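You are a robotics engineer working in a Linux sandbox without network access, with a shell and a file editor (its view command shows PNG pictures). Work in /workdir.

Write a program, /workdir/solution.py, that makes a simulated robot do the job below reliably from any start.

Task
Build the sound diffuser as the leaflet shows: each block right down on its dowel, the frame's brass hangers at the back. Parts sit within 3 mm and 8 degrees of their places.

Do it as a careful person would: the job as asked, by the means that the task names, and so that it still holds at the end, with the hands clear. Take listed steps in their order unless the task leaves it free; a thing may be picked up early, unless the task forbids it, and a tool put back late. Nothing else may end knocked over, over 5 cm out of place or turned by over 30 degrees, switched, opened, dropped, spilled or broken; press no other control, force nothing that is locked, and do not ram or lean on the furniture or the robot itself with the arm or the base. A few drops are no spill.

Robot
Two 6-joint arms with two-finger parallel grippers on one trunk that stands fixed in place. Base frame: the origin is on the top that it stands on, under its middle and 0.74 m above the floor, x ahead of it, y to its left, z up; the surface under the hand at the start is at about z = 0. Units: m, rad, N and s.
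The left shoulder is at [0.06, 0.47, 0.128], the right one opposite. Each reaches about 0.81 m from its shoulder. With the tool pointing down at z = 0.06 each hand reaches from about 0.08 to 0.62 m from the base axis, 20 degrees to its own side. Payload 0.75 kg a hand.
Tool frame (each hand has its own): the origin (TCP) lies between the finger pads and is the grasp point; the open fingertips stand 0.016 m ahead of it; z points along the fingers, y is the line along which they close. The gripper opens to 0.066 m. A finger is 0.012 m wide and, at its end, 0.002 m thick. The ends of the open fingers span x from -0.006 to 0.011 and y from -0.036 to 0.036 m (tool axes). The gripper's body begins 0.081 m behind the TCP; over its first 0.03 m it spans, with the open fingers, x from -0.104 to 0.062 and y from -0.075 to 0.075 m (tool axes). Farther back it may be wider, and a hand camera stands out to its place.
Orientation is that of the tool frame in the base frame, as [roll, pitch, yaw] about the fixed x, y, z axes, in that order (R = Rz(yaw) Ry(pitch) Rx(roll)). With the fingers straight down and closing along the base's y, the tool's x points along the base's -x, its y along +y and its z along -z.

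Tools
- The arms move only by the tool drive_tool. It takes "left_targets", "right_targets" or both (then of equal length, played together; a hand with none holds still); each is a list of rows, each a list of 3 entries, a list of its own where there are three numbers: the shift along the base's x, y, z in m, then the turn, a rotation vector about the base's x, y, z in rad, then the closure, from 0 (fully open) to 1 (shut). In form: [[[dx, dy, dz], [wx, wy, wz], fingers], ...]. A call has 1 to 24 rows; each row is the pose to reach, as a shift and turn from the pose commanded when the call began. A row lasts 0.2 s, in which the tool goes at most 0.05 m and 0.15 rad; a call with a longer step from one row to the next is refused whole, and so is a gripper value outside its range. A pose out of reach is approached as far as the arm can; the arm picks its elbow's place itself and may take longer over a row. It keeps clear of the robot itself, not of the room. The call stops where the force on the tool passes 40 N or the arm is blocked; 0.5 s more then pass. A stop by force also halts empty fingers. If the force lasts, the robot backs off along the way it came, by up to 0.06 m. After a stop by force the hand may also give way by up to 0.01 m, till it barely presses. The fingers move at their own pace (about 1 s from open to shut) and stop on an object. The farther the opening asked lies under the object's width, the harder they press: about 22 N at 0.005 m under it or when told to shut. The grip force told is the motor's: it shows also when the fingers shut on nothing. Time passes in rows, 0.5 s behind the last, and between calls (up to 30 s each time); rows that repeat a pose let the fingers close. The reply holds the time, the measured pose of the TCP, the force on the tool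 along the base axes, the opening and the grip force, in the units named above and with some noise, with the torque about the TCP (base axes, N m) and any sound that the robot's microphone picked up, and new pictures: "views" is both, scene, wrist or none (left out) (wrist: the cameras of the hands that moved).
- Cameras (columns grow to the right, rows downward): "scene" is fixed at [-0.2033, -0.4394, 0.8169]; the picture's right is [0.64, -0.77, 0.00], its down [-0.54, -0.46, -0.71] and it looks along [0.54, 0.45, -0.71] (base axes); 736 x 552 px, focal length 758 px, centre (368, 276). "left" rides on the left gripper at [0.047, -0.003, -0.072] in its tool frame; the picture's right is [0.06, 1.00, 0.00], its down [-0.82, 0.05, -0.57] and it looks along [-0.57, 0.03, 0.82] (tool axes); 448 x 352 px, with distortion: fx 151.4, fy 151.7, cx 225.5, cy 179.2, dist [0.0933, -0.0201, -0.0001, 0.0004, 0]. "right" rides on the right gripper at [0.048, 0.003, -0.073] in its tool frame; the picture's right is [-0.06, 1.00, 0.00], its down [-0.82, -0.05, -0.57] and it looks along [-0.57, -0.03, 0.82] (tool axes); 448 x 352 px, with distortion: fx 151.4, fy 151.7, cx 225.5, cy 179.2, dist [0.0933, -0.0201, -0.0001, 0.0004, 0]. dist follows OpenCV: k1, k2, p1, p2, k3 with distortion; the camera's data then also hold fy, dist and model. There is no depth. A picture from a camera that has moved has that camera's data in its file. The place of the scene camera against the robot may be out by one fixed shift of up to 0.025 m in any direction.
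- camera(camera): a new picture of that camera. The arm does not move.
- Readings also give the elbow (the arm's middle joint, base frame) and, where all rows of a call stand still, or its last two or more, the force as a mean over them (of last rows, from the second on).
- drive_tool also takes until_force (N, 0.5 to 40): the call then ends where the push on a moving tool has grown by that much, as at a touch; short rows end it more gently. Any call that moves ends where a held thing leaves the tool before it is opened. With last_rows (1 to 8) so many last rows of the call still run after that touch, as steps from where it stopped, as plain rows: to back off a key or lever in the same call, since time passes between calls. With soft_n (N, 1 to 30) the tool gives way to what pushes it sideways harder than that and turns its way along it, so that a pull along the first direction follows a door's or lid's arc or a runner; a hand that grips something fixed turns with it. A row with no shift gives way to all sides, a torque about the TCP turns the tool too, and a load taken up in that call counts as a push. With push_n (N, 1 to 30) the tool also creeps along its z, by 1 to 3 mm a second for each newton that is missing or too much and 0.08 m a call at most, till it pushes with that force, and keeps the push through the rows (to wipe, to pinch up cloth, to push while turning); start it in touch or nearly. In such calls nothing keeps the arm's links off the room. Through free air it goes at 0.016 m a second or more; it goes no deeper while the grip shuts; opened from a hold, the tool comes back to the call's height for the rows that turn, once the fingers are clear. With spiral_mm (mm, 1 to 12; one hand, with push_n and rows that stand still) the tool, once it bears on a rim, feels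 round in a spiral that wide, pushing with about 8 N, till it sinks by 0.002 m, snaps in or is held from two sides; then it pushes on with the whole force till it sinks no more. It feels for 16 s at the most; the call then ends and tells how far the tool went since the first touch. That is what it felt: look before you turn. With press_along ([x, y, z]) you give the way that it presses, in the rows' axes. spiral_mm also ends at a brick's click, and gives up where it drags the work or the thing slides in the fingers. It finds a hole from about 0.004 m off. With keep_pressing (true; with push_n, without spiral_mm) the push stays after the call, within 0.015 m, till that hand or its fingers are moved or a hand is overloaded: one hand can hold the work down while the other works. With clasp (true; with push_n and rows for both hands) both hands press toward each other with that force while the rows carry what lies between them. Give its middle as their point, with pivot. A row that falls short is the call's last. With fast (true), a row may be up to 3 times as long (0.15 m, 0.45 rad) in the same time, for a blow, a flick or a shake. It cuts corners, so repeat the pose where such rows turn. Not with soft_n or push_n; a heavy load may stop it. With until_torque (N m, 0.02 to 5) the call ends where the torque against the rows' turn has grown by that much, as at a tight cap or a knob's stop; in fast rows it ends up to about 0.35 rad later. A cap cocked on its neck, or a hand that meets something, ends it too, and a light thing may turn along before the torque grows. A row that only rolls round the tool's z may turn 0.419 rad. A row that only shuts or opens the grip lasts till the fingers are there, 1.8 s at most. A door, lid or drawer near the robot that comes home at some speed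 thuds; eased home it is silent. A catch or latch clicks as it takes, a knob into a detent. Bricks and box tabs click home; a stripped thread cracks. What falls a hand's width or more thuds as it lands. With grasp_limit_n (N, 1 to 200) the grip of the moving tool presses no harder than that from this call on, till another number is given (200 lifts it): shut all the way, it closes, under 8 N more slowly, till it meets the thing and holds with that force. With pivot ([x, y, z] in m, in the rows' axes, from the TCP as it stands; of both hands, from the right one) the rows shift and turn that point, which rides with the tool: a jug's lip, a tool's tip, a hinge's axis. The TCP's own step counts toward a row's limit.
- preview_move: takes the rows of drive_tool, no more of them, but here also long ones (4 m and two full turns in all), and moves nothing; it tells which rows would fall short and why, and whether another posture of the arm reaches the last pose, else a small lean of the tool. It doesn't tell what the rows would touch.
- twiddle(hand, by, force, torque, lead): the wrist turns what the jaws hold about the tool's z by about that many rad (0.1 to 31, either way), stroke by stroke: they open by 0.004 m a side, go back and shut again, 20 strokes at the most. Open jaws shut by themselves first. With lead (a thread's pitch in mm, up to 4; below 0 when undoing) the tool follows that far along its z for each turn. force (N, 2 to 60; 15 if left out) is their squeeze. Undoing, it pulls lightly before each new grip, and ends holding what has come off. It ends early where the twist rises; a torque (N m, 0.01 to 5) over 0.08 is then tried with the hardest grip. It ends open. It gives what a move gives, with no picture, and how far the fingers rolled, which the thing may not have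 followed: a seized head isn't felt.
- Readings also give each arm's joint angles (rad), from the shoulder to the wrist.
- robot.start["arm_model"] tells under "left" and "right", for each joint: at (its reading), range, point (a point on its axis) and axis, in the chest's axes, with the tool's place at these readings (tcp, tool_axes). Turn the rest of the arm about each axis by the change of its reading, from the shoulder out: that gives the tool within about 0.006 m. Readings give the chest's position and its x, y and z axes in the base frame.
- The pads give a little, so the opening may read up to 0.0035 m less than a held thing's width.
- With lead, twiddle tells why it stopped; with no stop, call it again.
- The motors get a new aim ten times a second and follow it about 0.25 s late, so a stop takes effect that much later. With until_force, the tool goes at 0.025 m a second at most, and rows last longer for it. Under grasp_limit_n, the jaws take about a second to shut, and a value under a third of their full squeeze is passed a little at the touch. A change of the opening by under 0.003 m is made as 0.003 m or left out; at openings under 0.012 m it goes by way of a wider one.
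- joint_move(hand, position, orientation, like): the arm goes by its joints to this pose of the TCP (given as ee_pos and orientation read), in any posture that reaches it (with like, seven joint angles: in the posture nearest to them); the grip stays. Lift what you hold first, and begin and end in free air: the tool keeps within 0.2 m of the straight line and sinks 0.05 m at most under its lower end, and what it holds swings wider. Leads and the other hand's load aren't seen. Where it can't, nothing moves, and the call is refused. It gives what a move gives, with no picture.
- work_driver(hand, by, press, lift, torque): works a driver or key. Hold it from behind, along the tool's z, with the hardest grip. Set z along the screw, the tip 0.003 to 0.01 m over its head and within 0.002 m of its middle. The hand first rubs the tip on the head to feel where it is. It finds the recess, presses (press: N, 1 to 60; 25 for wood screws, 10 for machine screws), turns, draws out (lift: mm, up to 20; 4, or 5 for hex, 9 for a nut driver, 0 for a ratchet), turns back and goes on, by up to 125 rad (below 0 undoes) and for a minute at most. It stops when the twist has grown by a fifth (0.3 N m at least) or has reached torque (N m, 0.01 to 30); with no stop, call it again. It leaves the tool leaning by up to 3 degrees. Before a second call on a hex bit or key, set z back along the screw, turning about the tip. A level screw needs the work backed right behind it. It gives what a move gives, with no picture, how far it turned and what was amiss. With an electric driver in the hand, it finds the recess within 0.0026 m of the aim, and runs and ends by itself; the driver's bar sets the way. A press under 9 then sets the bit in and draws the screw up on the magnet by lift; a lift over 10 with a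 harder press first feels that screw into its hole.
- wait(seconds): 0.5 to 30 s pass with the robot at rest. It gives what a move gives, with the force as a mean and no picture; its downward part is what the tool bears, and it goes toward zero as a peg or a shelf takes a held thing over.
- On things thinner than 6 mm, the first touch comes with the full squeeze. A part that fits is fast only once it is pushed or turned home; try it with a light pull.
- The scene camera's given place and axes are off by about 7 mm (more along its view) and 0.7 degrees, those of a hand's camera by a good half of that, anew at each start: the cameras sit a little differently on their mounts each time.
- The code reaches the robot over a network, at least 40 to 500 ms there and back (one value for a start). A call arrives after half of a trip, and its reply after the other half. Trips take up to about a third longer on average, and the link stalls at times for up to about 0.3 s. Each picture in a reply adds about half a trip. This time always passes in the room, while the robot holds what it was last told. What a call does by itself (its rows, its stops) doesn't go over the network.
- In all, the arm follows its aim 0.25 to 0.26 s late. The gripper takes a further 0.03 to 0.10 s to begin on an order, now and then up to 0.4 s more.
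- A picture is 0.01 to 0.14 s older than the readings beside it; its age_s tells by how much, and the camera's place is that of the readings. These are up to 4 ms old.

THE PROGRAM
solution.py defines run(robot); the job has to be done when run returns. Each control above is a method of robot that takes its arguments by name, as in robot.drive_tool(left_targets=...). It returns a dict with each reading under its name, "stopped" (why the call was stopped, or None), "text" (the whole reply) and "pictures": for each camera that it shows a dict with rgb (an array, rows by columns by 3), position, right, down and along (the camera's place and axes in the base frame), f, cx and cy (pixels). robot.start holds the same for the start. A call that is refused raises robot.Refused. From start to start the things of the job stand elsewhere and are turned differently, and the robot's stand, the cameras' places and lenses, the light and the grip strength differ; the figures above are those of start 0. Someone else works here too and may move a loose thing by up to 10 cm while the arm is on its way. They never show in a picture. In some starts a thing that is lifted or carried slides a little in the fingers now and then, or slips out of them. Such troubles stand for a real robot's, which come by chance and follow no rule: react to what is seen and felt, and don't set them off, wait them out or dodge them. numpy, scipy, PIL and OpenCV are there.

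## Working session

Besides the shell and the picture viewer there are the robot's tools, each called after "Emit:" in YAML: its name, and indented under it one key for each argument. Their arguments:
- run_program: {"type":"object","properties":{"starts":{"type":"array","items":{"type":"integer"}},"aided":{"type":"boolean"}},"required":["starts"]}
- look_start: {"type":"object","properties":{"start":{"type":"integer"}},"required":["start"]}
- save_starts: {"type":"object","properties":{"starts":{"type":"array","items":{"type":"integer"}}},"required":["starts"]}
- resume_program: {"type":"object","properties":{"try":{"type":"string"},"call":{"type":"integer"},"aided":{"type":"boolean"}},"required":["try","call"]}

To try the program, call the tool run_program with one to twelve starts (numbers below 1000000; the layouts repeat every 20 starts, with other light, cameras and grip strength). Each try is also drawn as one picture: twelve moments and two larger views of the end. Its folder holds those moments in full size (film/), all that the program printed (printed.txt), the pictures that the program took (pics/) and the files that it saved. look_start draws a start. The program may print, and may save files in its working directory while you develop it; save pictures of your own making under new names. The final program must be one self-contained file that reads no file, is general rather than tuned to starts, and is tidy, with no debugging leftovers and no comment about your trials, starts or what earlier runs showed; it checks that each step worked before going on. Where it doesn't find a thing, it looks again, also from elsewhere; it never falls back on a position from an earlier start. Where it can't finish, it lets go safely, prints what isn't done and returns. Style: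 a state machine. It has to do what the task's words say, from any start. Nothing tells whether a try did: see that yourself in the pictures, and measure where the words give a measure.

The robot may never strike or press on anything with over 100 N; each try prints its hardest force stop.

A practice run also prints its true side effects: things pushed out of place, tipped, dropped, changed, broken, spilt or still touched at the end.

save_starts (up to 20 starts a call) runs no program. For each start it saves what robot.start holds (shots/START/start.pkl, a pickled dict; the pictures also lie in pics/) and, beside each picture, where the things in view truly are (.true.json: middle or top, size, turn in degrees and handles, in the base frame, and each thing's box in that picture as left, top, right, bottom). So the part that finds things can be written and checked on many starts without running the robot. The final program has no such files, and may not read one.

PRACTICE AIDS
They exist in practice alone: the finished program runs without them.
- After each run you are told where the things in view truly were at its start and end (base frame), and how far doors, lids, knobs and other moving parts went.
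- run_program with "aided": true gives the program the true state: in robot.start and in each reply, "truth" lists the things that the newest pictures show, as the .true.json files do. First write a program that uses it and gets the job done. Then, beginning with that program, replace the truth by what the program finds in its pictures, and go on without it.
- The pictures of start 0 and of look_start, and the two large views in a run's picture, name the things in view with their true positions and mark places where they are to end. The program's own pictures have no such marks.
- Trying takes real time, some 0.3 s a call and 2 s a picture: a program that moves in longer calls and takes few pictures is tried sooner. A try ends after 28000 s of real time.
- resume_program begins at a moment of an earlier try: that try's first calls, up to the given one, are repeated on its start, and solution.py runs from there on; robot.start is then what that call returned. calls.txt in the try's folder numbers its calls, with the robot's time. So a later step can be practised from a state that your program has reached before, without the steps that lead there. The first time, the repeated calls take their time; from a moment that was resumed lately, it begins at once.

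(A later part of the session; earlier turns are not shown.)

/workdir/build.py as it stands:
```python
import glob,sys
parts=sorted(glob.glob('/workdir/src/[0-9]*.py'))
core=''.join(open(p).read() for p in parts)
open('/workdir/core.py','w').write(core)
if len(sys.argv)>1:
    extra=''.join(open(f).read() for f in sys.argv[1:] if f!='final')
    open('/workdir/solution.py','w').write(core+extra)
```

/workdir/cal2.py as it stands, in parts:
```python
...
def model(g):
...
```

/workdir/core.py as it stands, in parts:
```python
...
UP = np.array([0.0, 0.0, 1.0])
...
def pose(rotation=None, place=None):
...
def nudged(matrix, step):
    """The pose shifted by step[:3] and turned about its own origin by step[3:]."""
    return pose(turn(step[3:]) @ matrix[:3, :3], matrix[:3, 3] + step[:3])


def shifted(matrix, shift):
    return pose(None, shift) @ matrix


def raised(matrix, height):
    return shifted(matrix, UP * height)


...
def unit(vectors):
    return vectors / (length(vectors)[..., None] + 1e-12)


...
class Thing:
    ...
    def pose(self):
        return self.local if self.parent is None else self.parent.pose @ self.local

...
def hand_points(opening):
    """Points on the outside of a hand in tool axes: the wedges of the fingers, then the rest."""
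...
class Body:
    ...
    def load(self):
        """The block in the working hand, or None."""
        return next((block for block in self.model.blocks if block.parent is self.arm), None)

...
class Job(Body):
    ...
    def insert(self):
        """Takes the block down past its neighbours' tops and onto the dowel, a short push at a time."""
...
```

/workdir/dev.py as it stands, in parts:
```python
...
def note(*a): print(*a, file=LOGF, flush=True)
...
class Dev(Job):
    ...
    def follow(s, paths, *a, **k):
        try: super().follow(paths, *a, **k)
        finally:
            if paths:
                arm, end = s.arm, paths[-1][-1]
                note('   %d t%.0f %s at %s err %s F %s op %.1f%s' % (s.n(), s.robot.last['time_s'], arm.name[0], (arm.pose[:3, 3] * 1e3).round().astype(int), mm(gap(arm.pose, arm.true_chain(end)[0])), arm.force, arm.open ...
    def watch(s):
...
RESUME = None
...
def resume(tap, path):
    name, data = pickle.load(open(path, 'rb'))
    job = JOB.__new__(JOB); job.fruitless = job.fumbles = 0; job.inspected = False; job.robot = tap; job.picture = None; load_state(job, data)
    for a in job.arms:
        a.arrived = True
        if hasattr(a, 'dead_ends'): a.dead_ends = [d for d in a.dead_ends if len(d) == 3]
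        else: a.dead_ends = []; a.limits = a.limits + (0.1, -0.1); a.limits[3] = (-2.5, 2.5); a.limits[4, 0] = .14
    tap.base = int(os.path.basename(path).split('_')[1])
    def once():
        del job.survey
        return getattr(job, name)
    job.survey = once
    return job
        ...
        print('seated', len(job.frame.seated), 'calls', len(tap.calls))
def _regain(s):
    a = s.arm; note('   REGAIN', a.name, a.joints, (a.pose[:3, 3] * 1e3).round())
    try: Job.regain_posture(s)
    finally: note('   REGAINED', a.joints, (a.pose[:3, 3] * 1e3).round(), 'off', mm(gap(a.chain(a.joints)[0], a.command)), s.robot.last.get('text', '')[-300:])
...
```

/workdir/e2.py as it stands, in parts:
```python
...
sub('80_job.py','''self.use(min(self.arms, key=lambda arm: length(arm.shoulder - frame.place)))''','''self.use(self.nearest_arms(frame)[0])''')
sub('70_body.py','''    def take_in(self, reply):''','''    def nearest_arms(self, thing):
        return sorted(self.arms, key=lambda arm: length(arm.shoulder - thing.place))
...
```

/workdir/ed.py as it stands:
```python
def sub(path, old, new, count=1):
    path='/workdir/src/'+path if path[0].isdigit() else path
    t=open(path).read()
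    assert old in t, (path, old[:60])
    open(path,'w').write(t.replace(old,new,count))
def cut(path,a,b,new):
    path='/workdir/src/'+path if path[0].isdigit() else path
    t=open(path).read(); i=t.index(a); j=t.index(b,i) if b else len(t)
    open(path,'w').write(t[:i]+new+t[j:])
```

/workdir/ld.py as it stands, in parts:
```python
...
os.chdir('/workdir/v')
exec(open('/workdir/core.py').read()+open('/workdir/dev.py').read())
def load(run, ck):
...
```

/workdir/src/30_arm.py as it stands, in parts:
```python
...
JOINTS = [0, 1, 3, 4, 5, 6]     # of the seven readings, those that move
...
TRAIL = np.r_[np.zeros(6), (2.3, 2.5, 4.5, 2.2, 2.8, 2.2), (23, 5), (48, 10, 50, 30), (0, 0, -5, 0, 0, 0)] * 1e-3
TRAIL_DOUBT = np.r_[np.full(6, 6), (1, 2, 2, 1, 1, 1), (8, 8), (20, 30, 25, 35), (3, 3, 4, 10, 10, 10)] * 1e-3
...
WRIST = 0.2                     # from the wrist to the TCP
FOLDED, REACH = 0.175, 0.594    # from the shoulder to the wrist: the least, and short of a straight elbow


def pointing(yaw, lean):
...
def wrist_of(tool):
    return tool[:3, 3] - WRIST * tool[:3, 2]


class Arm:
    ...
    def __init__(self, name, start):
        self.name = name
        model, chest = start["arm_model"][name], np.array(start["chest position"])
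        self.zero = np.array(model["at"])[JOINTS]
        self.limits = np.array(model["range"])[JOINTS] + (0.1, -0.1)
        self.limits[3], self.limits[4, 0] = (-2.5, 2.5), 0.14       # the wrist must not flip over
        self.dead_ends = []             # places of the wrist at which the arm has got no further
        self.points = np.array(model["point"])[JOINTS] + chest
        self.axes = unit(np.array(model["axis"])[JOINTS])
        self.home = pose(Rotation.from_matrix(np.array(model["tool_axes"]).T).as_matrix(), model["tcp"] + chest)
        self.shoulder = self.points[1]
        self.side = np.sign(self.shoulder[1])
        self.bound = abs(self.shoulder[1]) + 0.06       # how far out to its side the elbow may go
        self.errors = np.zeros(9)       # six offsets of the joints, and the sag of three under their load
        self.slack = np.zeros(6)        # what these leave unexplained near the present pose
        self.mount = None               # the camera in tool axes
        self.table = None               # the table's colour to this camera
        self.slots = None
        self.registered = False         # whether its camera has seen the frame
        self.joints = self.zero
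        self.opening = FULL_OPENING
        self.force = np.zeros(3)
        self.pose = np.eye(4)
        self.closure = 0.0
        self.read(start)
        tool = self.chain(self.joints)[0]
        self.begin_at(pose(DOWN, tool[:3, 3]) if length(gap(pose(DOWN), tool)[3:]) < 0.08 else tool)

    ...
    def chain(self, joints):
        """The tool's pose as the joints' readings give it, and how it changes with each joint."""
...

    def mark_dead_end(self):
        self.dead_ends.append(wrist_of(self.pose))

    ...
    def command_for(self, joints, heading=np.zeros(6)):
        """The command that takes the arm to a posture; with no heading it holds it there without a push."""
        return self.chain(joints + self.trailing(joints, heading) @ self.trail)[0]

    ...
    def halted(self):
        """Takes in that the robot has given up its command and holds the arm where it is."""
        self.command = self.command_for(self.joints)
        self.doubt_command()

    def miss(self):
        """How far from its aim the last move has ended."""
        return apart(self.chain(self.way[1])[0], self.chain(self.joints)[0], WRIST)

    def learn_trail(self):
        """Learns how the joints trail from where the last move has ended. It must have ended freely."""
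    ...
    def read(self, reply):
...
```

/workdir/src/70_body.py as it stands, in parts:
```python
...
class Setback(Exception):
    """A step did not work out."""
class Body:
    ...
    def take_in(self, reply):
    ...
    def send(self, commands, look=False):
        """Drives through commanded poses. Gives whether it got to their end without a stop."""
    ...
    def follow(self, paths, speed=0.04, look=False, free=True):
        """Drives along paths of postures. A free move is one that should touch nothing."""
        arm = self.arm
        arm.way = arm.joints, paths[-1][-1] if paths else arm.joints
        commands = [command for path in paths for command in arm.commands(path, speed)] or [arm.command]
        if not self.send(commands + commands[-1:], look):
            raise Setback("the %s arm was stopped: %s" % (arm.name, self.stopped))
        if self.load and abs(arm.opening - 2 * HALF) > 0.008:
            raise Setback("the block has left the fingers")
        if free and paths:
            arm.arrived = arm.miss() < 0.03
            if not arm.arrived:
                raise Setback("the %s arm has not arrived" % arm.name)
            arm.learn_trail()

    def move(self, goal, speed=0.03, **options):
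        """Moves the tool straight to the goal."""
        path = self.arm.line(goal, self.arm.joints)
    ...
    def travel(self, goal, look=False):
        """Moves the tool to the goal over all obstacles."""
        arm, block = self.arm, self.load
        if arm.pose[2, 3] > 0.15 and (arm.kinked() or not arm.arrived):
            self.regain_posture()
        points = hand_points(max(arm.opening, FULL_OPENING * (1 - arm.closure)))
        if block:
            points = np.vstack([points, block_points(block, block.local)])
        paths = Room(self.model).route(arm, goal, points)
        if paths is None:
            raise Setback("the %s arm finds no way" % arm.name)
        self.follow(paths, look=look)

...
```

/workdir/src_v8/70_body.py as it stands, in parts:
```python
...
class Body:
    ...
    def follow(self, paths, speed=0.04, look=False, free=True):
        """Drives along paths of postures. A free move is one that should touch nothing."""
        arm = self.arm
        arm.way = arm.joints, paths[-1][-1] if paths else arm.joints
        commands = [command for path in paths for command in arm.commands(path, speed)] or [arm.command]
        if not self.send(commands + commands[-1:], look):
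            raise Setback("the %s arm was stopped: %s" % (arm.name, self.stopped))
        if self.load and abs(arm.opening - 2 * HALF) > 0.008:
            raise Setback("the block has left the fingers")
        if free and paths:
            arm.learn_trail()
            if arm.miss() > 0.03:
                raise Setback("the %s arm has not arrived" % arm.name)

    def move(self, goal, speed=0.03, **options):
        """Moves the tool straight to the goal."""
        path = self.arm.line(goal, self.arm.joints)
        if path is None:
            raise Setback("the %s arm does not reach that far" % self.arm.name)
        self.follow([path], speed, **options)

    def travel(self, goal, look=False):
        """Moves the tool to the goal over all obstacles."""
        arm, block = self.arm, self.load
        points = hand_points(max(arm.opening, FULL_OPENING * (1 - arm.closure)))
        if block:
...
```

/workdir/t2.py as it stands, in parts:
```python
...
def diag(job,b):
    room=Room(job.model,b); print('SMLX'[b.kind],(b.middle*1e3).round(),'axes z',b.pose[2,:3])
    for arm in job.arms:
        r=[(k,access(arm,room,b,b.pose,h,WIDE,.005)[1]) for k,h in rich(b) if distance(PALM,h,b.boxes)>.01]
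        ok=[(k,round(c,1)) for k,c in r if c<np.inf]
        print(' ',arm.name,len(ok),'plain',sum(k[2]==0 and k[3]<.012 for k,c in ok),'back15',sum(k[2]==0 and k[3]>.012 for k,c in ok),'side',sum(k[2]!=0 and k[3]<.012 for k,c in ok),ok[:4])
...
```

```bash
cd /workdir && python3 - <<'EOF'
import pickle, numpy as np
np.set_printoptions(suppress=True, linewidth=200, precision=3)
for run,idx in (('046_start82106',(1,2,3)),('046_start34',(2,))):
    c=pickle.load(open('runs/%s/calls.pkl'%run,'rb'))
    for i in idx:
        n,k,r=c[i]
        print(run,i,n,k); print(r['text']); print({x:r[x] for x in r if x not in('text','pictures','truth') and not x.startswith(('left','right','chest'))})
EOF
```

```text
046_start82106 1 joint_move {'hand': 'left', 'position': [0.260147936497447, 0.03189566827332372, 0.24999999772980508], 'like': [1.1417302097861572, 0.49244546119984844, 0.0, 0.7893292376000962, 0.0008139345305129659, 1.86010498456625, 1.1412108954475286], 'orientation': [-3.1415926531445275, 2.067488402701656e-10, 3.141592653587654]}
time_s: 1.6
left_ee_pos: [0.2778, 0.0035, 0.2378]
left_orientation: [3.126, -0.01, 3.138]
left_contact_force: [2.3, -4.8, 4.3]
left_torque: [-0.12, -0.07, 0.01]
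left_opening: 0.0661
left_grasp_force: 0.0
left_joint angles: [1.133, 0.918, 0.0, 0.033, 0.003, 2.21, 1.131]
left_elbow: [0.1758, 0.2212, 0.263]
right_ee_pos: [0.3192, -0.4072, 0.3392]
right_orientation: [-3.14, -0.012, -3.14]
right_contact_force: [-0.3, -0.9, 0.1]
right_torque: [0.09, -0.05, 0.03]
right_opening: 0.0661
right_grasp_force: 0.1
right_joint angles: [0.237, -0.234, 0.0, 1.447, 0.002, 1.943, 0.234]
right_elbow: [0.049, -0.4731, 0.4341]
chest position: [-0.0002, 0.0001, 0.1281]
chest axes: [[1.0, 0.0, 0.0], [0.0, 1.0, 0.0], [0.0, 0.0, 1.0]]
{'stopped': None, 'time_s': 1.6}
046_start82106 2 drive_tool {'left_targets': [[[0.01613531370959781, -0.025195321681334537, -0.004411670914364424], [-0.009054977401047638, -0.001903941922257708, -0.003553913043753655], np.float64(0.0)], [[0.01613531370959781, -0.025195321681334537, -0.004411670914364424], [-0.009054977401047638, -0.001903941922257708, -0.003553913043753655], np.float64(0.0)]]}
time_s: 2.7
left_ee_pos: [0.2777, 0.0035, 0.2379]
left_orientation: [3.126, -0.009, 3.14]
left_contact_force: [1.7, -5.3, 3.4]
left_torque: [-0.1, -0.03, -0.05]
left_opening: 0.0661
left_grasp_force: 0.1
left_joint angles: [1.133, 0.918, 0.0, 0.033, 0.003, 2.21, 1.133]
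left_elbow: [0.1758, 0.2212, 0.263]
right_ee_pos: [0.3192, -0.4072, 0.3392]
right_orientation: [-3.14, -0.012, -3.14]
right_contact_force: [-0.8, -0.4, -0.8]
right_torque: [0.08, -0.05, 0.03]
right_opening: 0.0661
right_grasp_force: 0.1
right_joint angles: [0.237, -0.234, 0.0, 1.447, 0.002, 1.943, 0.234]
right_elbow: [0.049, -0.4731, 0.4341]
left joints allow a turn about the tool's z of: [4.189, -1.92]
chest position: [-0.0002, 0.0001, 0.1281]
chest axes: [[1.0, 0.0, 0.0], [0.0, 1.0, 0.0], [0.0, 0.0, 1.0]]
{'stopped': None, 'time_s': 2.7}
046_start82106 3 joint_move {'hand': 'left', 'position': [0.2652539684293092, 0.0451343960734198, 0.24999999967213676], 'like': [1.1202270414880673, 0.44047161841860183, 0.0, 0.875115416509161, 0.0008001297758964258, 1.826307991595591, 1.119679669092773], 'orientation': [-3.14159265350019, 4.348432725009843e-11, 3.141592653589692]}
time_s: 4.1
left_ee_pos: [0.2777, 0.0036, 0.238]
left_orientation: [3.126, -0.009, 3.138]
left_contact_force: [1.3, -3.4, 2.5]
left_torque: [-0.1, 0.05, 0.0]
left_opening: 0.0661
left_grasp_force: 0.0
left_joint angles: [1.133, 0.918, 0.0, 0.031, 0.003, 2.211, 1.129]
left_elbow: [0.1758, 0.2212, 0.263]
right_ee_pos: [0.3192, -0.4072, 0.3392]
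right_orientation: [-3.14, -0.012, -3.14]
right_contact_force: [0.1, 0.4, -0.6]
right_torque: [0.05, -0.04, 0.02]
right_opening: 0.0661
right_grasp_force: 0.2
right_joint angles: [0.237, -0.234, 0.0, 1.447, 0.002, 1.943, 0.234]
right_elbow: [0.049, -0.4731, 0.4341]
chest position: [-0.0002, 0.0001, 0.1281]
chest axes: [[1.0, 0.0, 0.0], [0.0, 1.0, 0.0], [0.0, 0.0, 1.0]]
{'stopped': None, 'time_s': 4.1}
046_start34 2 joint_move {'hand': 'left', 'position': [0.3213945100566519, 0.06700902486705848, 0.24999999830890848], 'like': [0.9949981828658553, 0.4848291673028365, 0.0, 0.80189529358432, 0.0006123809388912481, 1.8553280862852175, 0.9944562520058114], 'orientation': [-3.1415926532619682, 2.1459189980532756e-10, 3.141592653588626]}
time_s: 3.5
left_ee_pos: [0.3244, 0.0644, 0.2342]
left_orientation: [3.117, -0.019, 3.14]
left_contact_force: [4.8, -7.7, 2.2]
left_torque: [0.04, 0.02, 0.02]
left_opening: 0.0659
left_grasp_force: 0.1
left_joint angles: [0.991, 0.515, 0.0, 0.806, 0.003, 1.852, 0.988]
left_elbow: [0.1689, 0.3031, 0.3598]
right_ee_pos: [0.2692, -0.4188, 0.2496]
right_orientation: [3.139, 0.002, -3.142]
right_contact_force: [3.6, 0.6, 1.9]
right_torque: [-0.01, -0.12, -0.03]
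right_opening: 0.0659
right_grasp_force: 0.0
right_joint angles: [0.237, -0.473, 0.0, 1.953, 0.002, 1.662, 0.237]
right_elbow: [-0.021, -0.4901, 0.422]
chest position: [-0.0001, -0.0, 0.128]
chest axes: [[1.0, 0.0, 0.0], [0.0, 1.0, 0.0], [0.0, 0.0, 1.0]]
{'stopped': None, 'time_s': 3.5}
```

```bash
cd /workdir && rm -rf src && cp -r src_v8 src && cat > e_unkink.py <<'EOF'
from ed import *
sub('30_arm.py', '''    def mark_dead_end(self):''', '''    def bending(self):
        """Paths of postures that bend a straight elbow. The wrist first goes to its stop, for then the robot
        can reach the poses on the way only with the elbow up."""
        at_stop, bend = self.joints.copy(), 0.8 - self.joints[2]
        at_stop[4] = self.wrist_stop + 0.03
        return [np.linspace(self.joints, at_stop, 4), np.linspace(at_stop, at_stop + (0, -bend / 2, bend, 0, 0, 0), 12)]

    def mark_dead_end(self):''')
sub('30_arm.py', '''        self.dead_ends = []  ''', '''        self.wrist_stop = model["range"][JOINTS[4]][1]
        self.dead_ends = []  ''')
sub('30_arm.py', '''FOLDED, REACH = 0.175, 0.594    # from the shoulder to the wrist: the least, and short of a straight elbow
''', '''FOLDED, REACH = 0.175, 0.594    # from the shoulder to the wrist: the least, and short of a straight elbow
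STRAIGHT = 0.5                  # under this angle the elbow is about straight, or bent the wrong way
''')
sub('70_body.py', '''            arm.learn_trail()
            if arm.miss() > 0.03:
                raise Setback("the %s arm has not arrived" % arm.name)
''', '''            if arm.miss() > 0.03:
                self.hold_still()
                raise Setback("the %s arm has not arrived" % arm.name)
            arm.learn_trail()

    def hold_still(self):
        """Has the robot give up its command and hold the arm where it is."""
        arm = self.arm
        tool = arm.command_for(arm.joints)
        self.take_in(self.robot.joint_move(
            hand=arm.name, position=tool[:3, 3].tolist(), like=np.insert(arm.joints, 2, 0).tolist(),
            orientation=Rotation.from_matrix(tool[:3, :3]).as_euler("xyz").tolist()))
        arm.halted()
''')
sub('70_body.py', '''        arm, block = self.arm, self.load
        points = hand_points(''', '''        arm, block = self.arm, self.load
        if arm.joints[2] < STRAIGHT and arm.pose[2, 3] > 0.15:
            self.follow(arm.bending(), free=False)
        points = hand_points(''')
EOF
python3 e_unkink.py && python3 - <<'EOF'
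s=open('/workdir/dev.py').read()
i=s.index('def _regain(s):')
s=s[:i].replace("        a.arrived = True\n","        a.wrist_stop = 2.19911\n")
s=s.replace("""arm.force, arm.opening * 1e3, '' if k.get('free', True) else ' C'))""","""arm.force, arm.opening * 1e3, '' if k.get('free', True) else ' C') + (' J %s' % arm.joints if arm.way[0][2] < .55 else ''))""")
open('/workdir/dev.py','w').write(s)
EOF
cat > exp13.py <<'EOF'

# makes the elbow go down once, and later puts the kept command out by some centimetres
class Exp(Dev):
    stage = 0
    def travel(s, goal, look=False):
        a = s.arm
        if s.stage == 0 and a.name == 'left':
            s.stage = 1
            if s.frame.local is None and SPOIL(a):
                note('   SPOIL')
                j = a.joints.copy(); top = j.copy(); top[1] += (j[2] - .1) / 2; top[4] += (j[2] - .1) / 2; top[2] = .1
                out = unit(wrist_of(a.chain(top)[0]) - a.shoulder)
                t = a.command_for(top)
                s.send([shifted(t, out * .002)] * 4); note('   straight', a.joints, s.stopped)
                t = a.command_for(a.joints)
                s.send([raised(t, .03), shifted(raised(t, .03), -out * .03), shifted(raised(t, .03), -out * .03)]); note('   down', a.joints, s.stopped)
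        elif s.stage == 1 and s.ground.stands:
            s.stage = 2; note('   OFFSET'); a.command = nudged(a.command, np.array([-.02, .02, -.035, 0, 0, .1]))
        return Dev.travel(s, goal, look)
JOB = Exp
LIMIT = 1
SPOIL = lambda a: a.joints[2] > .25
EOF
python3 build.py dev.py exp13.py && python3 -c "import solution"
```

```text
(no output)
```

Emit:
run_program:
  starts: [82106,34,36]
  aided: true

```text
start 82106: the program ran to its end; ended at 111 s after 40 calls; force stops 0; side effects: none; picture: runs/047_start82106/film.png
truly, at the start (base frame, m): diffuser frame middle [0.201, 0.014, 0.016], turned -84.0 degrees; extra long block middle [0.294, 0.369, 0.057], turned 80.0 degrees; extra long block middle [0.312, -0.198, 0.057], turned 57.0 degrees; extra long block middle [0.301, 0.283, 0.057], turned -89.0 degrees; long block middle [0.302, -0.27, 0.044], turned -95.0 degrees; long block middle [0.297, 0.212, 0.044], turned -97.0 degrees; extra long block middle [0.301, -0.338, 0.057], turned -92.0 degrees; medium block middle [0.234, 0.353, 0.032], turned -95.0 degrees; long block middle [0.231, -0.2, 0.044], turned -93.0 degrees; long block middle [0.23, 0.283, 0.044], turned -98.0 degrees; medium block middle [0.229, -0.272, 0.032], turned -95.0 degrees; medium block middle [0.229, 0.213, 0.032], turned -88.0 degrees; medium block middle [0.23, -0.34, 0.032], turned -87.0 degrees; medium block middle [0.161, 0.355, 0.032], turned -96.0 degrees; short block middle [0.161, -0.2, 0.019], turned -91.0 degrees; short block middle [0.159, 0.286, 0.019], turned -88.0 degrees
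truly, at the end (base frame, m): diffuser frame middle [0.201, 0.014, 0.016], turned -84.0 degrees; extra long block middle [0.294, 0.369, 0.057], turned 80.0 degrees; extra long block middle [0.312, -0.198, 0.057], turned 57.0 degrees; extra long block middle [0.301, 0.283, 0.057], turned -89.0 degrees; long block middle [0.302, -0.27, 0.044], turned -95.0 degrees; long block middle [0.297, 0.212, 0.044], turned -97.0 degrees; extra long block middle [0.301, -0.338, 0.057], turned -92.0 degrees; medium block middle [0.234, 0.353, 0.032], turned -95.0 degrees; long block middle [0.231, -0.2, 0.044], turned -93.0 degrees; long block middle [0.23, 0.283, 0.044], turned -98.0 degrees; medium block middle [0.229, -0.272, 0.032], turned -95.0 degrees; medium block middle [0.229, 0.213, 0.032], turned -88.0 degrees; medium block middle [0.23, -0.34, 0.032], turned -87.0 degrees; medium block middle [0.161, 0.355, 0.032], turned -96.0 degrees; short block middle [0.161, -0.2, 0.019], turned -91.0 degrees; short block middle [0.159, 0.286, 0.019], turned -88.0 degrees
Setback: the left arm was stopped: out of reach
Setback: the left arm was stopped: out of reach
Setback: the left arm has not arrived
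Not done: 4 of the short blocks.
Not done: 5 of the medium blocks.
Not done: 4 of the long blocks.
Not done: 4 of the extra long blocks.
The diffuser has not passed the last look.
seated 1 calls 40

start 34: the program ran to its end; ended at 120 s after 44 calls; force stops 0; side effects: none; picture: runs/047_start34/film.png
truly, at the start (base frame, m): diffuser frame middle [0.28, 0.06, 0.016], turned -90.0 degrees; extra long block middle [0.348, 0.405, 0.057], turned -87.0 degrees; extra long block middle [0.352, -0.142, 0.057], turned -99.0 degrees; extra long block middle [0.35, 0.336, 0.057], turned -85.0 degrees; long block middle [0.35, -0.211, 0.044], turned -99.0 degrees; long block middle [0.351, 0.265, 0.044], turned -92.0 degrees; extra long block middle [0.346, -0.28, 0.057], turned -95.0 degrees; medium block middle [0.277, 0.401, 0.032], turned -91.0 degrees; long block middle [0.283, -0.137, 0.044], turned -96.0 degrees; long block middle [0.279, 0.33, 0.044], turned -94.0 degrees; medium block middle [0.277, -0.209, 0.032], turned -99.0 degrees; medium block middle [0.283, 0.261, 0.032], turned -84.0 degrees; medium block middle [0.275, -0.278, 0.032], turned -90.0 degrees; medium block middle [0.205, 0.397, 0.032], turned -92.0 degrees; short block middle [0.214, -0.134, 0.019], turned -95.0 degrees; short block middle [0.208, 0.329, 0.019], turned -84.0 degrees
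truly, at the end (base frame, m): diffuser frame middle [0.28, 0.06, 0.016], turned -90.0 degrees; extra long block middle [0.348, 0.405, 0.057], turned -87.0 degrees; extra long block middle [0.352, -0.142, 0.057], turned -99.0 degrees; extra long block middle [0.35, 0.336, 0.057], turned -85.0 degrees; long block middle [0.35, -0.211, 0.044], turned -99.0 degrees; long block middle [0.351, 0.265, 0.044], turned -92.0 degrees; extra long block middle [0.346, -0.28, 0.057], turned -95.0 degrees; medium block middle [0.277, 0.401, 0.032], turned -91.0 degrees; long block middle [0.283, -0.137, 0.044], turned -96.0 degrees; long block middle [0.279, 0.33, 0.044], turned -94.0 degrees; medium block middle [0.277, -0.209, 0.032], turned -99.0 degrees; medium block middle [0.283, 0.261, 0.032], turned -84.0 degrees; medium block middle [0.275, -0.278, 0.032], turned -90.0 degrees; medium block middle [0.205, 0.397, 0.032], turned -92.0 degrees; short block middle [0.214, -0.134, 0.019], turned -95.0 degrees; short block middle [0.208, 0.329, 0.019], turned -84.0 degrees
Setback: the left arm was stopped: out of reach
Setback: the left arm was stopped: out of reach
Setback: the left arm was stopped: out of reach
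Setback: the right arm has not arrived
Not done: 4 of the short blocks.
Not done: 5 of the medium blocks.
Not done: 4 of the long blocks.
Not done: 4 of the extra long blocks.
The diffuser has not passed the last look.
seated 1 calls 44

start 36: the program ran to its end; ended at 125 s after 44 calls; force stops 0; side effects: none; picture: runs/047_start36/film.png
truly, at the start (base frame, m): diffuser frame middle [0.261, 0.051, 0.016], turned -85.0 degrees; extra long block middle [0.334, 0.396, 0.057], turned -88.0 degrees; extra long block middle [0.349, -0.15, 0.057], turned -95.0 degrees; extra long block middle [0.335, 0.327, 0.057], turned -86.0 degrees; long block middle [0.352, -0.22, 0.044], turned -95.0 degrees; long block middle [0.335, 0.256, 0.044], turned -94.0 degrees; extra long block middle [0.34, -0.283, 0.057], turned -52.0 degrees; long block middle [0.273, -0.139, 0.044], turned 14.0 degrees; long block middle [0.264, 0.323, 0.044], turned -95.0 degrees; medium block middle [0.279, -0.222, 0.032], turned -95.0 degrees; medium block middle [0.257, 0.241, 0.032], turned -129.0 degrees; medium block middle [0.28, -0.29, 0.032], turned -87.0 degrees; medium block middle [0.191, 0.391, 0.032], turned -93.0 degrees; short block middle [0.211, -0.15, 0.019], turned -91.0 degrees; short block middle [0.193, 0.322, 0.019], turned -85.0 degrees; short block middle [0.211, -0.22, 0.019], turned -96.0 degrees
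truly, at the end (base frame, m): diffuser frame middle [0.261, 0.052, 0.016], turned -85.0 degrees; extra long block middle [0.334, 0.396, 0.057], turned -88.0 degrees; extra long block middle [0.349, -0.15, 0.057], turned -95.0 degrees; extra long block middle [0.335, 0.327, 0.057], turned -86.0 degrees; long block middle [0.352, -0.22, 0.044], turned -95.0 degrees; long block middle [0.335, 0.256, 0.044], turned -94.0 degrees; extra long block middle [0.34, -0.283, 0.057], turned -52.0 degrees; medium block middle [0.264, 0.393, 0.032], turned -92.0 degrees; long block middle [0.273, -0.139, 0.044], turned 14.0 degrees; long block middle [0.264, 0.323, 0.044], turned -95.0 degrees; medium block middle [0.279, -0.222, 0.032], turned -95.0 degrees; medium block middle [0.257, 0.241, 0.032], turned -129.0 degrees; medium block middle [0.28, -0.29, 0.032], turned -87.0 degrees; medium block middle [0.191, 0.391, 0.032], turned -93.0 degrees; short block middle [0.211, -0.15, 0.019], turned -91.0 degrees; short block middle [0.193, 0.322, 0.019], turned -85.0 degrees
Setback: the left arm was stopped: out of reach
Setback: the left arm was stopped: out of reach
Setback: the right arm has not arrived
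Not done: 4 of the short blocks.
Not done: 5 of the medium blocks.
Not done: 4 of the long blocks.
Not done: 4 of the extra long blocks.
The diffuser has not passed the last look.
seated 1 calls 44
```

```bash
cd /workdir && for r in 82106 34 36; do echo "#### $r"; grep -v WATCH runs/047_start$r/log.txt | head -22 | cut -c1-200; grep -A12 OFFSET runs/047_start$r/log.txt | cut -c1-160; done
```

```text
#### 82106
== survey call 0 t 0 real 0 cpu 0
   STOPPED 1 out of reach
   1 t1 l at [285  -4 213] err [45.1 -95.3 -11.3|-21.6 -10.1 -0.3] F [ 0.6 -1.3 -2.4] op 66.1 C J [1.13 0.88 0.2  0.   2.11 1.12]
   SETBACK survey the left arm was stopped: out of reach
== recover call 1 t 1 real 1 cpu 0
== survey call 2 t 2 real 2 cpu 0
   STOPPED 3 out of reach
   3 t4 l at [250  69 223] err [10.6 -22.8 0.0|-5.4 -2.5 -0.0] F [  4.9 -11.1   3.4] op 66.1 C J [1.13 0.63 0.68 0.   2.19 1.12]
   SETBACK survey the left arm was stopped: out of reach
== recover call 3 t 4 real 5 cpu 0
== survey call 4 t 6 real 5 cpu 0
   5 t8 l at [287  94 258] err [-3.3 3.8 8.3|-0.5 -0.4 0.1] F [ 3.6 -7.2  3.6] op 66.1
   6 t11 l at [215  21 218] err [0.1 0.9 -1.6|0.2 0.2 -0.2] F [-1.9  6.2 -2.5] op 66.1
   7 t14 l at [166  41 199] err [0.6 0.7 -1.8|-0.0 -0.2 0.0] F [ 0.3 -6.7  1.7] op 66.1
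   8 t18 l at [186  68 202] err [0.8 -0.9 0.6|-0.3 0.2 -0.1] F [ 1.3 -5.4  1.3] op 66.1
   9 t21 l at [171 259 243] err [0.5 -0.2 1.3|-0.3 -0.0 0.2] F [ 1.4 -3.8  1. ] op 66.1
   10 t26 l at [168 272 181] err [-1.9 0.7 0.5|-0.4 -0.1 -0.1] F [ 1.5 -1.5 -0.7] op 66.1
   11 t29 l at [215 338 180] err [-1.2 -1.5 -0.2|0.0 -0.1 -0.0] F [ 1.8 -2.6  0.8] op 66.1
   12 t31 l at [154 215 179] err [1.2 0.3 -1.4|0.1 -0.1 0.1] F [-1.1  2.8 -1.4] op 66.1
   13 t34 l at [215 248 239] err [-0.4 -1.9 -1.3|0.1 0.1 -0.0] F [ 0.4 -0.2 -3.1] op 66.1
   14 t38 l at [256 329 239] err [0.4 -0.8 -0.6|0.2 -0.1 -0.1] F [ 2.6 -3.5  1.1] op 66.1
   15 t43 l at [288 369 180] err [-0.9 1.2 0.3|0.1 0.0 0.1] F [-0.5 -0.2  2.6] op 66.1
   OFFSET
   25 t73 l at [292 399 275] err [21.7 -20.6 25.6|0.3 0.3 -6.1] F [ 1.1 -0.1  2.3] op 66.1
   SETBACK choose the left arm has not arrived
== recover call 25 t 73 real 98 cpu 19
   27 t78 l at [197  29 247] err [1.8 -1.4 -2.7|0.3 0.6 0.1] F [-2.1  6.5 -3. ] op 66.1
   27 WATCH cam [0.9 0.0 -0.1|0.0 0.0 -0.1] fr [0.6 0.1] 79 F78 x87 m98 l97 s94 x95 m100 s96 l96 x92 m100 s98 l94 m97 x95 s94 l87 g96 
== search call 27 t 78 real 105 cpu 20
   lost 0 frame [184.75  10.63  -0.2 ] -84.0404970591787 fixtures [array([453.18,  41.31, -22.5 ]), array([200., 680.,   0.]), array([ 200., -660.,    0.])]
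== choose call 27 t 78 real 105 cpu 20
   28 t83 r at [ 269 -421  249] err [-1.0 -0.8 -1.0|-0.0 -0.1 -0.1] F [2.6 1.  1.7] op 66.1
   plan left short [154. 215.   4.] -> (1, 0) lean 15 tip 19.5
== approach call 28 t 83 real 109 cpu 21
   29 t86 l at [154 215  88] err [-1.3 -0.1 -1.4|0.1 -0.1 0.2] F [ 0.7 -4.2 -0.4] op 57.0
#### 34
== survey call 0 t 0 real 0 cpu 0
   1 t2 r at [ 270 -419  250] err [-0.2 1.4 -0.4|0.1 0.0 0.1] F [3.4 1.5 0.8] op 65.9
   SPOIL
   straight [ 0.99  0.82  0.33 -0.    2.    0.98] None
   STOPPED 3 out of reach
   down [ 0.99  0.83  0.25 -0.    2.05  0.98] out of reach
   STOPPED 4 out of reach
   4 t6 l at [332  60 223] err [42.1 -63.3 -13.4|-11.8 -7.9 -0.0] F [ 4. -4.  1.] op 65.9 C J [ 0.99  0.81  0.32 -0.    2.2   0.98]
   SETBACK survey the left arm was stopped: out of reach
== recover call 4 t 6 real 6 cpu 0
== survey call 5 t 8 real 8 cpu 0
   STOPPED 6 out of reach
   6 t9 l at [327  66 220] err [36.5 -55.4 -7.7|-11.2 -7.3 -0.1] F [ 2.1 -3.  -0.6] op 65.9 C J [ 0.99  0.77  0.42 -0.    2.18  0.98]
   SETBACK survey the left arm was stopped: out of reach
== recover call 6 t 9 real 9 cpu 0
== survey call 7 t 10 real 10 cpu 0
   STOPPED 8 out of reach
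   8 t12 l at [321  76 221] err [29.7 -45.2 -5.2|-9.1 -6.1 -0.0] F [ 4.7 -5.6  0.8] op 65.9 C J [ 0.99  0.73  0.5  -0.    2.19  0.98]
   SETBACK survey the left arm was stopped: out of reach
== recover call 8 t 12 real 11 cpu 0
== survey call 9 t 13 real 13 cpu 0
   10 t15 l at [288  90 257] err [-1.6 0.4 6.8|-0.7 -0.3 -0.3] F [ 4.3 -6.8  3. ] op 65.9 J [1.03 0.3  1.07 0.   1.76 1.02]
   OFFSET
   28 t80 r at [ 233 -291  129] err [21.0 -16.8 35.2|2.0 -0.4 -5.5] F [-0.9 -0.6  0.6] op 60.1
   SETBACK approach the right arm has not arrived
== recover call 28 t 80 real 102 cpu 21
   30 t83 r at [ 233 -290  150] err [-0.4 0.5 -0.4|0.1 0.2 0.0] F [-0.4  0.6 -3.6] op 64.1 C
   31 t86 r at [239 -22 245] err [0.0 -0.8 -4.9|-0.3 0.4 -0.2] F [-2.9 -6.8 -4.2] op 64.1
   31 WATCH cam [1.6 1.0 -0.4|0.1 -0.1 -0.0] fr [1.9 1.6] 92 F91 m97 l97 x94 s94 l88 x88 s99 m99 x93 s97 l98 m99 *s99 g94 
== search call 31 t 86 real 110 cpu 22
   lost 0 frame [273.2   58.44  -0.14] -89.91229178795294 fixtures [array([502.94, 132.48, -22.5 ]), array([200., 730.,   0.]), array([ 200., -650.,    0.])]
== choose call 31 t 86 real 110 cpu 22
   plan right short [ 211. -275.    5.] -> (2, 5) lean 15 tip 16.0
== approach call 31 t 86 real 110 cpu 23
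   32 t91 r at [ 211 -276   97] err [-0.6 -0.2 2.6|0.1 -0.0 -0.4] F [1.5 3.7 0.2] op 60.1
#### 36
== survey call 0 t 0 real 0 cpu 0
   1 t2 r at [ 269 -419  250] err [-0.5 1.1 0.1|-0.1 0.1 0.2] F [2.6 0.9 1.7] op 65.9
   SPOIL
   straight [ 1.12  0.8   0.29 -0.    2.04  1.11] None
   STOPPED 3 out of reach
   down [ 1.12  0.82  0.26 -0.    2.06  1.11] out of reach
   STOPPED 4 out of reach
   4 t7 l at [275  31 223] err [32.0 -66.1 -15.4|-11.9 -5.8 0.0] F [ 0.2 -0.8 -2.1] op 65.9 C J [1.12 0.79 0.36 0.   2.19 1.11]
   SETBACK survey the left arm was stopped: out of reach
== recover call 4 t 7 real 6 cpu 0
== survey call 5 t 8 real 8 cpu 0
   STOPPED 6 out of reach
   6 t10 l at [261  59 232] err [17.4 -35.6 3.1|-8.3 -4.1 0.0] F [  4.2 -10.    3. ] op 65.9 C J [1.12 0.66 0.59 0.   2.19 1.11]
   SETBACK survey the left arm was stopped: out of reach
== recover call 6 t 10 real 9 cpu 0
== survey call 7 t 11 real 10 cpu 0
   8 t13 l at [289  90 256] err [-0.6 0.1 5.9|-0.5 -0.3 -0.2] F [ 3.3 -6.3  3.3] op 65.9
   9 t17 l at [279  55 221] err [0.6 -0.1 1.3|-0.0 -0.1 0.1] F [-2.4  4.4 -1.7] op 65.9
   10 t19 l at [229  75 202] err [0.5 0.1 2.3|-0.3 -0.1 -0.2] F [ 1.2 -6.3  1. ] op 65.9
   11 t23 l at [248 105 201] err [-0.4 0.0 1.0|-0.0 0.1 -0.1] F [ 2.8 -4.6  1.3] op 65.9
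   12 t27 l at [217 325 240] err [-1.6 -0.0 0.0|0.0 0.1 -0.3] F [ 2.4 -2.   0.8] op 65.9
   13 t33 l at [195 255 178] err [-0.9 0.9 -2.1|0.2 0.1 -0.0] F [-1.3  0.4  1.3] op 65.9
   OFFSET
   28 t84 r at [ 227 -307  128] err [23.0 -17.5 34.7|1.9 0.3 -5.5] F [0.8 0.5 1. ] op 60.1
   SETBACK approach the right arm has not arrived
== recover call 28 t 84 real 107 cpu 20
   30 t88 r at [ 227 -308  168] err [-0.5 -0.9 -2.1|-0.1 0.3 0.0] F [ 0.2  0.9 -3.4] op 64.0 C
   31 t91 r at [224 -17 247] err [-1.2 -1.2 -2.7|-0.5 0.3 -0.1] F [-3.5 -7.8 -4.1] op 64.0
   31 WATCH cam [0.2 0.8 -0.7|0.3 -0.0 -0.0] fr [0.4 2.2] 90 F90 x97 m98 l99 s99 l96 x93 s100 m98 x100 s94 l100 m100 *s96 g95 
== search call 31 t 91 real 116 cpu 22
   lost 0 frame [245.83  48.97  -0.17] -85.08485357976642 fixtures [array([504.57, 114.16, -22.5 ]), array([200., 730.,   0.]), array([ 200., -670.,    0.])]
== choose call 31 t 91 real 116 cpu 22
   plan right short [ 204. -291.    5.] -> (2, 5) lean 15 tip 16.0
== approach call 31 t 91 real 116 cpu 22
   32 t97 r at [ 205 -290   92] err [0.3 1.4 -1.3|0.1 0.1 -0.1] F [1.9 3.3 1.2] op 60.1
```

```bash
cd /workdir && cat > e_unkink2.py <<'EOF'
from ed import *
cut('30_arm.py', '    def bending(self):', '    def mark_dead_end(self):', '''    def bending(self):
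        """The poses to command so that a straight elbow bends. The wrist first goes to its stop, for then the
        robot can reach the poses on the way only with the elbow up."""
        at_stop, bend = self.joints.copy(), 0.8 - self.joints[2]
        at_stop[4] = self.wrist_stop
        bent = at_stop + (0, -bend / 2, bend, 0, 0, 0)
        return [self.chain(joints)[0] for joints in [at_stop, *np.linspace(at_stop, bent, 12), bent]]

''')
sub('70_body.py', '''            self.follow(arm.bending(), free=False)
''', '''            self.send(arm.bending())
            if arm.joints[2] < STRAIGHT:
                raise Setback("the %s elbow does not bend" % arm.name)
''')
EOF
python3 e_unkink2.py && sed -n '/def bending/,/def shuns/p' src/30_arm.py && cat > exp13.py <<'EOF'

# makes the elbow go down once
class Exp(Dev):
    stage = 0
    def send(s, commands, look=False):
        r = Dev.send(s, commands, look)
        if not s.arm.registered: note('   sent', len(commands), s.arm.joints, (s.arm.pose[:3, 3] * 1e3).round(), s.stopped)
        return r
    def travel(s, goal, look=False):
        a = s.arm
        if s.stage == 0 and a.name == 'left':
            s.stage = 1
            if SPOIL:
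                note('   SPOIL')
                j = a.joints.copy(); top = j.copy(); top[1] += (j[2] - .19) / 2; top[4] += (j[2] - .19) / 2; top[2] = .19
                t = a.chain(top)[0]; out = unit(wrist_of(t) - a.shoulder); up = unit(UP - out * out[2])
                if j[2] > .25: s.send([shifted(t, out * .004)] * 6)
                t = a.command
                s.send([shifted(t, up * .03), shifted(t, up * .05 - out * .01), shifted(t, up * .05 - out * .04), shifted(t, up * .05 - out * .04)])
        return Dev.travel(s, goal, look)
    def read_hangers(s):
        Dev.read_hangers(s); raise KeyError('enough')
JOB = Exp
LIMIT = 1
SPOIL = True
EOF
python3 build.py dev.py exp13.py && python3 -c "import solution"
```

```text
    def bending(self):
        """The poses to command so that a straight elbow bends. The wrist first goes to its stop, for then the
        robot can reach the poses on the way only with the elbow up."""
        at_stop, bend = self.joints.copy(), 0.8 - self.joints[2]
        at_stop[4] = self.wrist_stop
        bent = at_stop + (0, -bend / 2, bend, 0, 0, 0)
        return [self.chain(joints)[0] for joints in [at_stop, *np.linspace(at_stop, bent, 12), bent]]

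    def mark_dead_end(self):
        self.dead_ends.append(wrist_of(self.pose))

    def shuns(self, *tools):
```

Emit:
run_program:
  starts: [82106,34]
  aided: true

```text
start 82106: the program ran to its end; ended at 7 s after 3 calls; force stops 0; side effects: none; picture: runs/048_start82106/film.png
truly, at the start (base frame, m): diffuser frame middle [0.201, 0.014, 0.016], turned -84.0 degrees; extra long block middle [0.294, 0.369, 0.057], turned 80.0 degrees; extra long block middle [0.312, -0.198, 0.057], turned 57.0 degrees; extra long block middle [0.301, 0.283, 0.057], turned -89.0 degrees; long block middle [0.302, -0.27, 0.044], turned -95.0 degrees; long block middle [0.297, 0.212, 0.044], turned -97.0 degrees; extra long block middle [0.301, -0.338, 0.057], turned -92.0 degrees; medium block middle [0.234, 0.353, 0.032], turned -95.0 degrees; long block middle [0.231, -0.2, 0.044], turned -93.0 degrees; long block middle [0.23, 0.283, 0.044], turned -98.0 degrees; medium block middle [0.229, -0.272, 0.032], turned -95.0 degrees; medium block middle [0.229, 0.213, 0.032], turned -88.0 degrees; medium block middle [0.23, -0.34, 0.032], turned -87.0 degrees; medium block middle [0.161, 0.355, 0.032], turned -96.0 degrees; short block middle [0.161, -0.2, 0.019], turned -91.0 degrees; short block middle [0.159, 0.286, 0.019], turned -88.0 degrees
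truly, at the end (base frame, m): diffuser frame middle [0.201, 0.014, 0.016], turned -84.0 degrees; extra long block middle [0.294, 0.369, 0.057], turned 80.0 degrees; extra long block middle [0.312, -0.198, 0.057], turned 57.0 degrees; extra long block middle [0.301, 0.283, 0.057], turned -89.0 degrees; long block middle [0.302, -0.27, 0.044], turned -95.0 degrees; long block middle [0.297, 0.212, 0.044], turned -97.0 degrees; extra long block middle [0.301, -0.338, 0.057], turned -92.0 degrees; medium block middle [0.234, 0.353, 0.032], turned -95.0 degrees; long block middle [0.231, -0.2, 0.044], turned -93.0 degrees; long block middle [0.23, 0.283, 0.044], turned -98.0 degrees; medium block middle [0.229, -0.272, 0.032], turned -95.0 degrees; medium block middle [0.229, 0.213, 0.032], turned -88.0 degrees; medium block middle [0.23, -0.34, 0.032], turned -87.0 degrees; medium block middle [0.161, 0.355, 0.032], turned -96.0 degrees; short block middle [0.161, -0.2, 0.019], turned -91.0 degrees; short block middle [0.159, 0.286, 0.019], turned -88.0 degrees
Traceback (most recent call last):
  File "solution.py", line 2523, in run
    job.run()
    ~~~~~~~^^
  File "solution.py", line 1833, in run
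    state = state()
  File "solution.py", line 2483, in state
    nxt = getattr(Job, name)(s)
  File "solution.py", line 1852, in survey
    self.read_hangers()
    ~~~~~~~~~~~~~~~~~^^
  File "solution.py", line 2551, in read_hangers
    Dev.read_hangers(s); raise KeyError('enough')
                         ^^^^^^^^^^^^^^^^^^^^^^^^
KeyError: 'enough'

seated 0 calls 3

start 34: the program ran to its end; ended at 10 s after 5 calls; force stops 0; side effects: none; picture: runs/048_start34/film.png
truly, at the start (base frame, m): diffuser frame middle [0.28, 0.06, 0.016], turned -90.0 degrees; extra long block middle [0.348, 0.405, 0.057], turned -87.0 degrees; extra long block middle [0.352, -0.142, 0.057], turned -99.0 degrees; extra long block middle [0.35, 0.336, 0.057], turned -85.0 degrees; long block middle [0.35, -0.211, 0.044], turned -99.0 degrees; long block middle [0.351, 0.265, 0.044], turned -92.0 degrees; extra long block middle [0.346, -0.28, 0.057], turned -95.0 degrees; medium block middle [0.277, 0.401, 0.032], turned -91.0 degrees; long block middle [0.283, -0.137, 0.044], turned -96.0 degrees; long block middle [0.279, 0.33, 0.044], turned -94.0 degrees; medium block middle [0.277, -0.209, 0.032], turned -99.0 degrees; medium block middle [0.283, 0.261, 0.032], turned -84.0 degrees; medium block middle [0.275, -0.278, 0.032], turned -90.0 degrees; medium block middle [0.205, 0.397, 0.032], turned -92.0 degrees; short block middle [0.214, -0.134, 0.019], turned -95.0 degrees; short block middle [0.208, 0.329, 0.019], turned -84.0 degrees
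truly, at the end (base frame, m): diffuser frame middle [0.28, 0.06, 0.016], turned -90.0 degrees; extra long block middle [0.348, 0.405, 0.057], turned -87.0 degrees; extra long block middle [0.352, -0.142, 0.057], turned -99.0 degrees; extra long block middle [0.35, 0.336, 0.057], turned -85.0 degrees; long block middle [0.35, -0.211, 0.044], turned -99.0 degrees; long block middle [0.351, 0.265, 0.044], turned -92.0 degrees; extra long block middle [0.346, -0.28, 0.057], turned -95.0 degrees; medium block middle [0.277, 0.401, 0.032], turned -91.0 degrees; long block middle [0.283, -0.137, 0.044], turned -96.0 degrees; long block middle [0.279, 0.33, 0.044], turned -94.0 degrees; medium block middle [0.277, -0.209, 0.032], turned -99.0 degrees; medium block middle [0.283, 0.261, 0.032], turned -84.0 degrees; medium block middle [0.275, -0.278, 0.032], turned -90.0 degrees; medium block middle [0.205, 0.397, 0.032], turned -92.0 degrees; short block middle [0.214, -0.134, 0.019], turned -95.0 degrees; short block middle [0.208, 0.329, 0.019], turned -84.0 degrees
Traceback (most recent call last):
  File "solution.py", line 2523, in run
    job.run()
    ~~~~~~~^^
  File "solution.py", line 1833, in run
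    state = state()
  File "solution.py", line 2483, in state
    nxt = getattr(Job, name)(s)
  File "solution.py", line 1852, in survey
    self.read_hangers()
    ~~~~~~~~~~~~~~~~~^^
  File "solution.py", line 2551, in read_hangers
    Dev.read_hangers(s); raise KeyError('enough')
                         ^^^^^^^^^^^^^^^^^^^^^^^^
KeyError: 'enough'

seated 0 calls 5
```

```bash
cd /workdir && for r in 82106 34; do echo "#### $r"; grep -v WATCH runs/048_start$r/log.txt | head -9 | cut -c1-200; done
```

```text
#### 82106
== survey call 0 t 0 real 0 cpu 0
   SPOIL
   sent 4 [1.13 0.46 0.89 0.   1.81 1.12] [264.  41. 235.] None
   sent 5 [1.02 0.31 1.07 0.   1.76 1.02] [290.  91. 255.] None
   2 t3 l at [290  91 255] err [-0.0 1.1 5.1|-0.5 -0.1 -0.1] F [ 3.6 -7.3  3. ] op 66.1
   3 t7 l at [217  17 223] err [-1.7 -0.8 2.8|-0.4 -0.3 -0.2] F [0.5 2.6 0.5] op 66.1
Traceback (most recent call last):
  File "solution.py", line 2483, in state
    nxt = getattr(Job, name)(s)
#### 34
== survey call 0 t 0 real 0 cpu 0
   sent 5 [ 0.24 -0.47  1.95  0.    1.66  0.24] [ 269. -419.  250.] None
   1 t2 r at [ 269 -419  250] err [-0.6 1.2 -0.2|0.2 -0.1 -0.0] F [3.3 1.5 0.8] op 65.9
   SPOIL
   STOPPED 2 out of reach
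   sent 6 [ 0.99  0.85  0.25 -0.    2.05  0.98] [352.  28. 218.] out of reach
   sent 4 [ 0.99  0.46  0.89 -0.    1.82  0.98] [322.  75. 236.] None
   sent 4 [1.03 0.34 1.04 0.01 1.77 1.02] [292.  85. 246.] None
   4 t6 l at [292  85 246] err [2.5 -5.0 -3.6|0.4 0.5 -0.1] F [ 4.4 -6.7  2.4] op 65.9
```

```bash
cd /workdir && cat > exp13.py <<'EOF'

class Exp(Dev):
    stage = 0
    def send(s, commands, look=False):
        r = Dev.send(s, commands, look)
        if not s.arm.registered: note('   sent', len(commands), s.arm.joints, (s.arm.pose[:3, 3] * 1e3).round(), s.stopped)
        return r
    def recover(s):
        if s.stage == 0:
            s.stage = 1; s.arm.trail = TRAIL; s.arm.trail_covariance = np.diag(TRAIL_DOUBT ** 2); note('   joints', s.arm.joints)
            if RESUME: s.hold_still(); note('   held', s.arm.joints)
        return Dev.recover(s)
    def read_hangers(s):
        Dev.read_hangers(s); raise KeyError('enough')
JOB = Exp
EOF
echo "RESUME='/workdir/runs/045_start82106/ck_001_recover.pkl'" > cfg_r.py; python3 build.py dev.py exp13.py cfg_r.py && python3 -c "import solution"
```

```text
(no output)
```

Emit:
resume_program:
  try: "045_start82106"
  call: 1
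  aided: true

```text
start 82106: the program ran to its end; ended at 14 s after 5 calls; force stops 0; side effects: none; picture: runs/049_start82106/film.png
truly, at the start (base frame, m): diffuser frame middle [0.201, 0.014, 0.016], turned -84.0 degrees; extra long block middle [0.294, 0.369, 0.057], turned 80.0 degrees; extra long block middle [0.312, -0.198, 0.057], turned 57.0 degrees; extra long block middle [0.301, 0.283, 0.057], turned -89.0 degrees; long block middle [0.302, -0.27, 0.044], turned -95.0 degrees; long block middle [0.297, 0.212, 0.044], turned -97.0 degrees; extra long block middle [0.301, -0.338, 0.057], turned -92.0 degrees; medium block middle [0.234, 0.353, 0.032], turned -95.0 degrees; long block middle [0.231, -0.2, 0.044], turned -93.0 degrees; long block middle [0.23, 0.283, 0.044], turned -98.0 degrees; medium block middle [0.229, -0.272, 0.032], turned -95.0 degrees; medium block middle [0.229, 0.213, 0.032], turned -88.0 degrees; medium block middle [0.23, -0.34, 0.032], turned -87.0 degrees; medium block middle [0.161, 0.355, 0.032], turned -96.0 degrees; short block middle [0.161, -0.2, 0.019], turned -91.0 degrees; short block middle [0.159, 0.286, 0.019], turned -88.0 degrees
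truly, at the end (base frame, m): diffuser frame middle [0.201, 0.014, 0.016], turned -84.0 degrees; extra long block middle [0.294, 0.369, 0.057], turned 80.0 degrees; extra long block middle [0.312, -0.198, 0.057], turned 57.0 degrees; extra long block middle [0.301, 0.283, 0.057], turned -89.0 degrees; long block middle [0.302, -0.27, 0.044], turned -95.0 degrees; long block middle [0.297, 0.212, 0.044], turned -97.0 degrees; extra long block middle [0.301, -0.338, 0.057], turned -92.0 degrees; medium block middle [0.234, 0.353, 0.032], turned -95.0 degrees; long block middle [0.231, -0.2, 0.044], turned -93.0 degrees; long block middle [0.23, 0.283, 0.044], turned -98.0 degrees; medium block middle [0.229, -0.272, 0.032], turned -95.0 degrees; medium block middle [0.229, 0.213, 0.032], turned -88.0 degrees; medium block middle [0.23, -0.34, 0.032], turned -87.0 degrees; medium block middle [0.161, 0.355, 0.032], turned -96.0 degrees; short block middle [0.161, -0.2, 0.019], turned -91.0 degrees; short block middle [0.159, 0.286, 0.019], turned -88.0 degrees
Traceback (most recent call last):
  File "solution.py", line 2523, in run
    job.run()
    ~~~~~~~^^
  File "solution.py", line 1833, in run
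    state = state()
  File "solution.py", line 2483, in state
    nxt = getattr(Job, name)(s)
  File "solution.py", line 1852, in survey
    self.read_hangers()
    ~~~~~~~~~~~~~~~~~^^
  File "solution.py", line 2543, in read_hangers
    Dev.read_hangers(s); raise KeyError('enough')
                         ^^^^^^^^^^^^^^^^^^^^^^^^
KeyError: 'enough'

seated 0 calls 5
```

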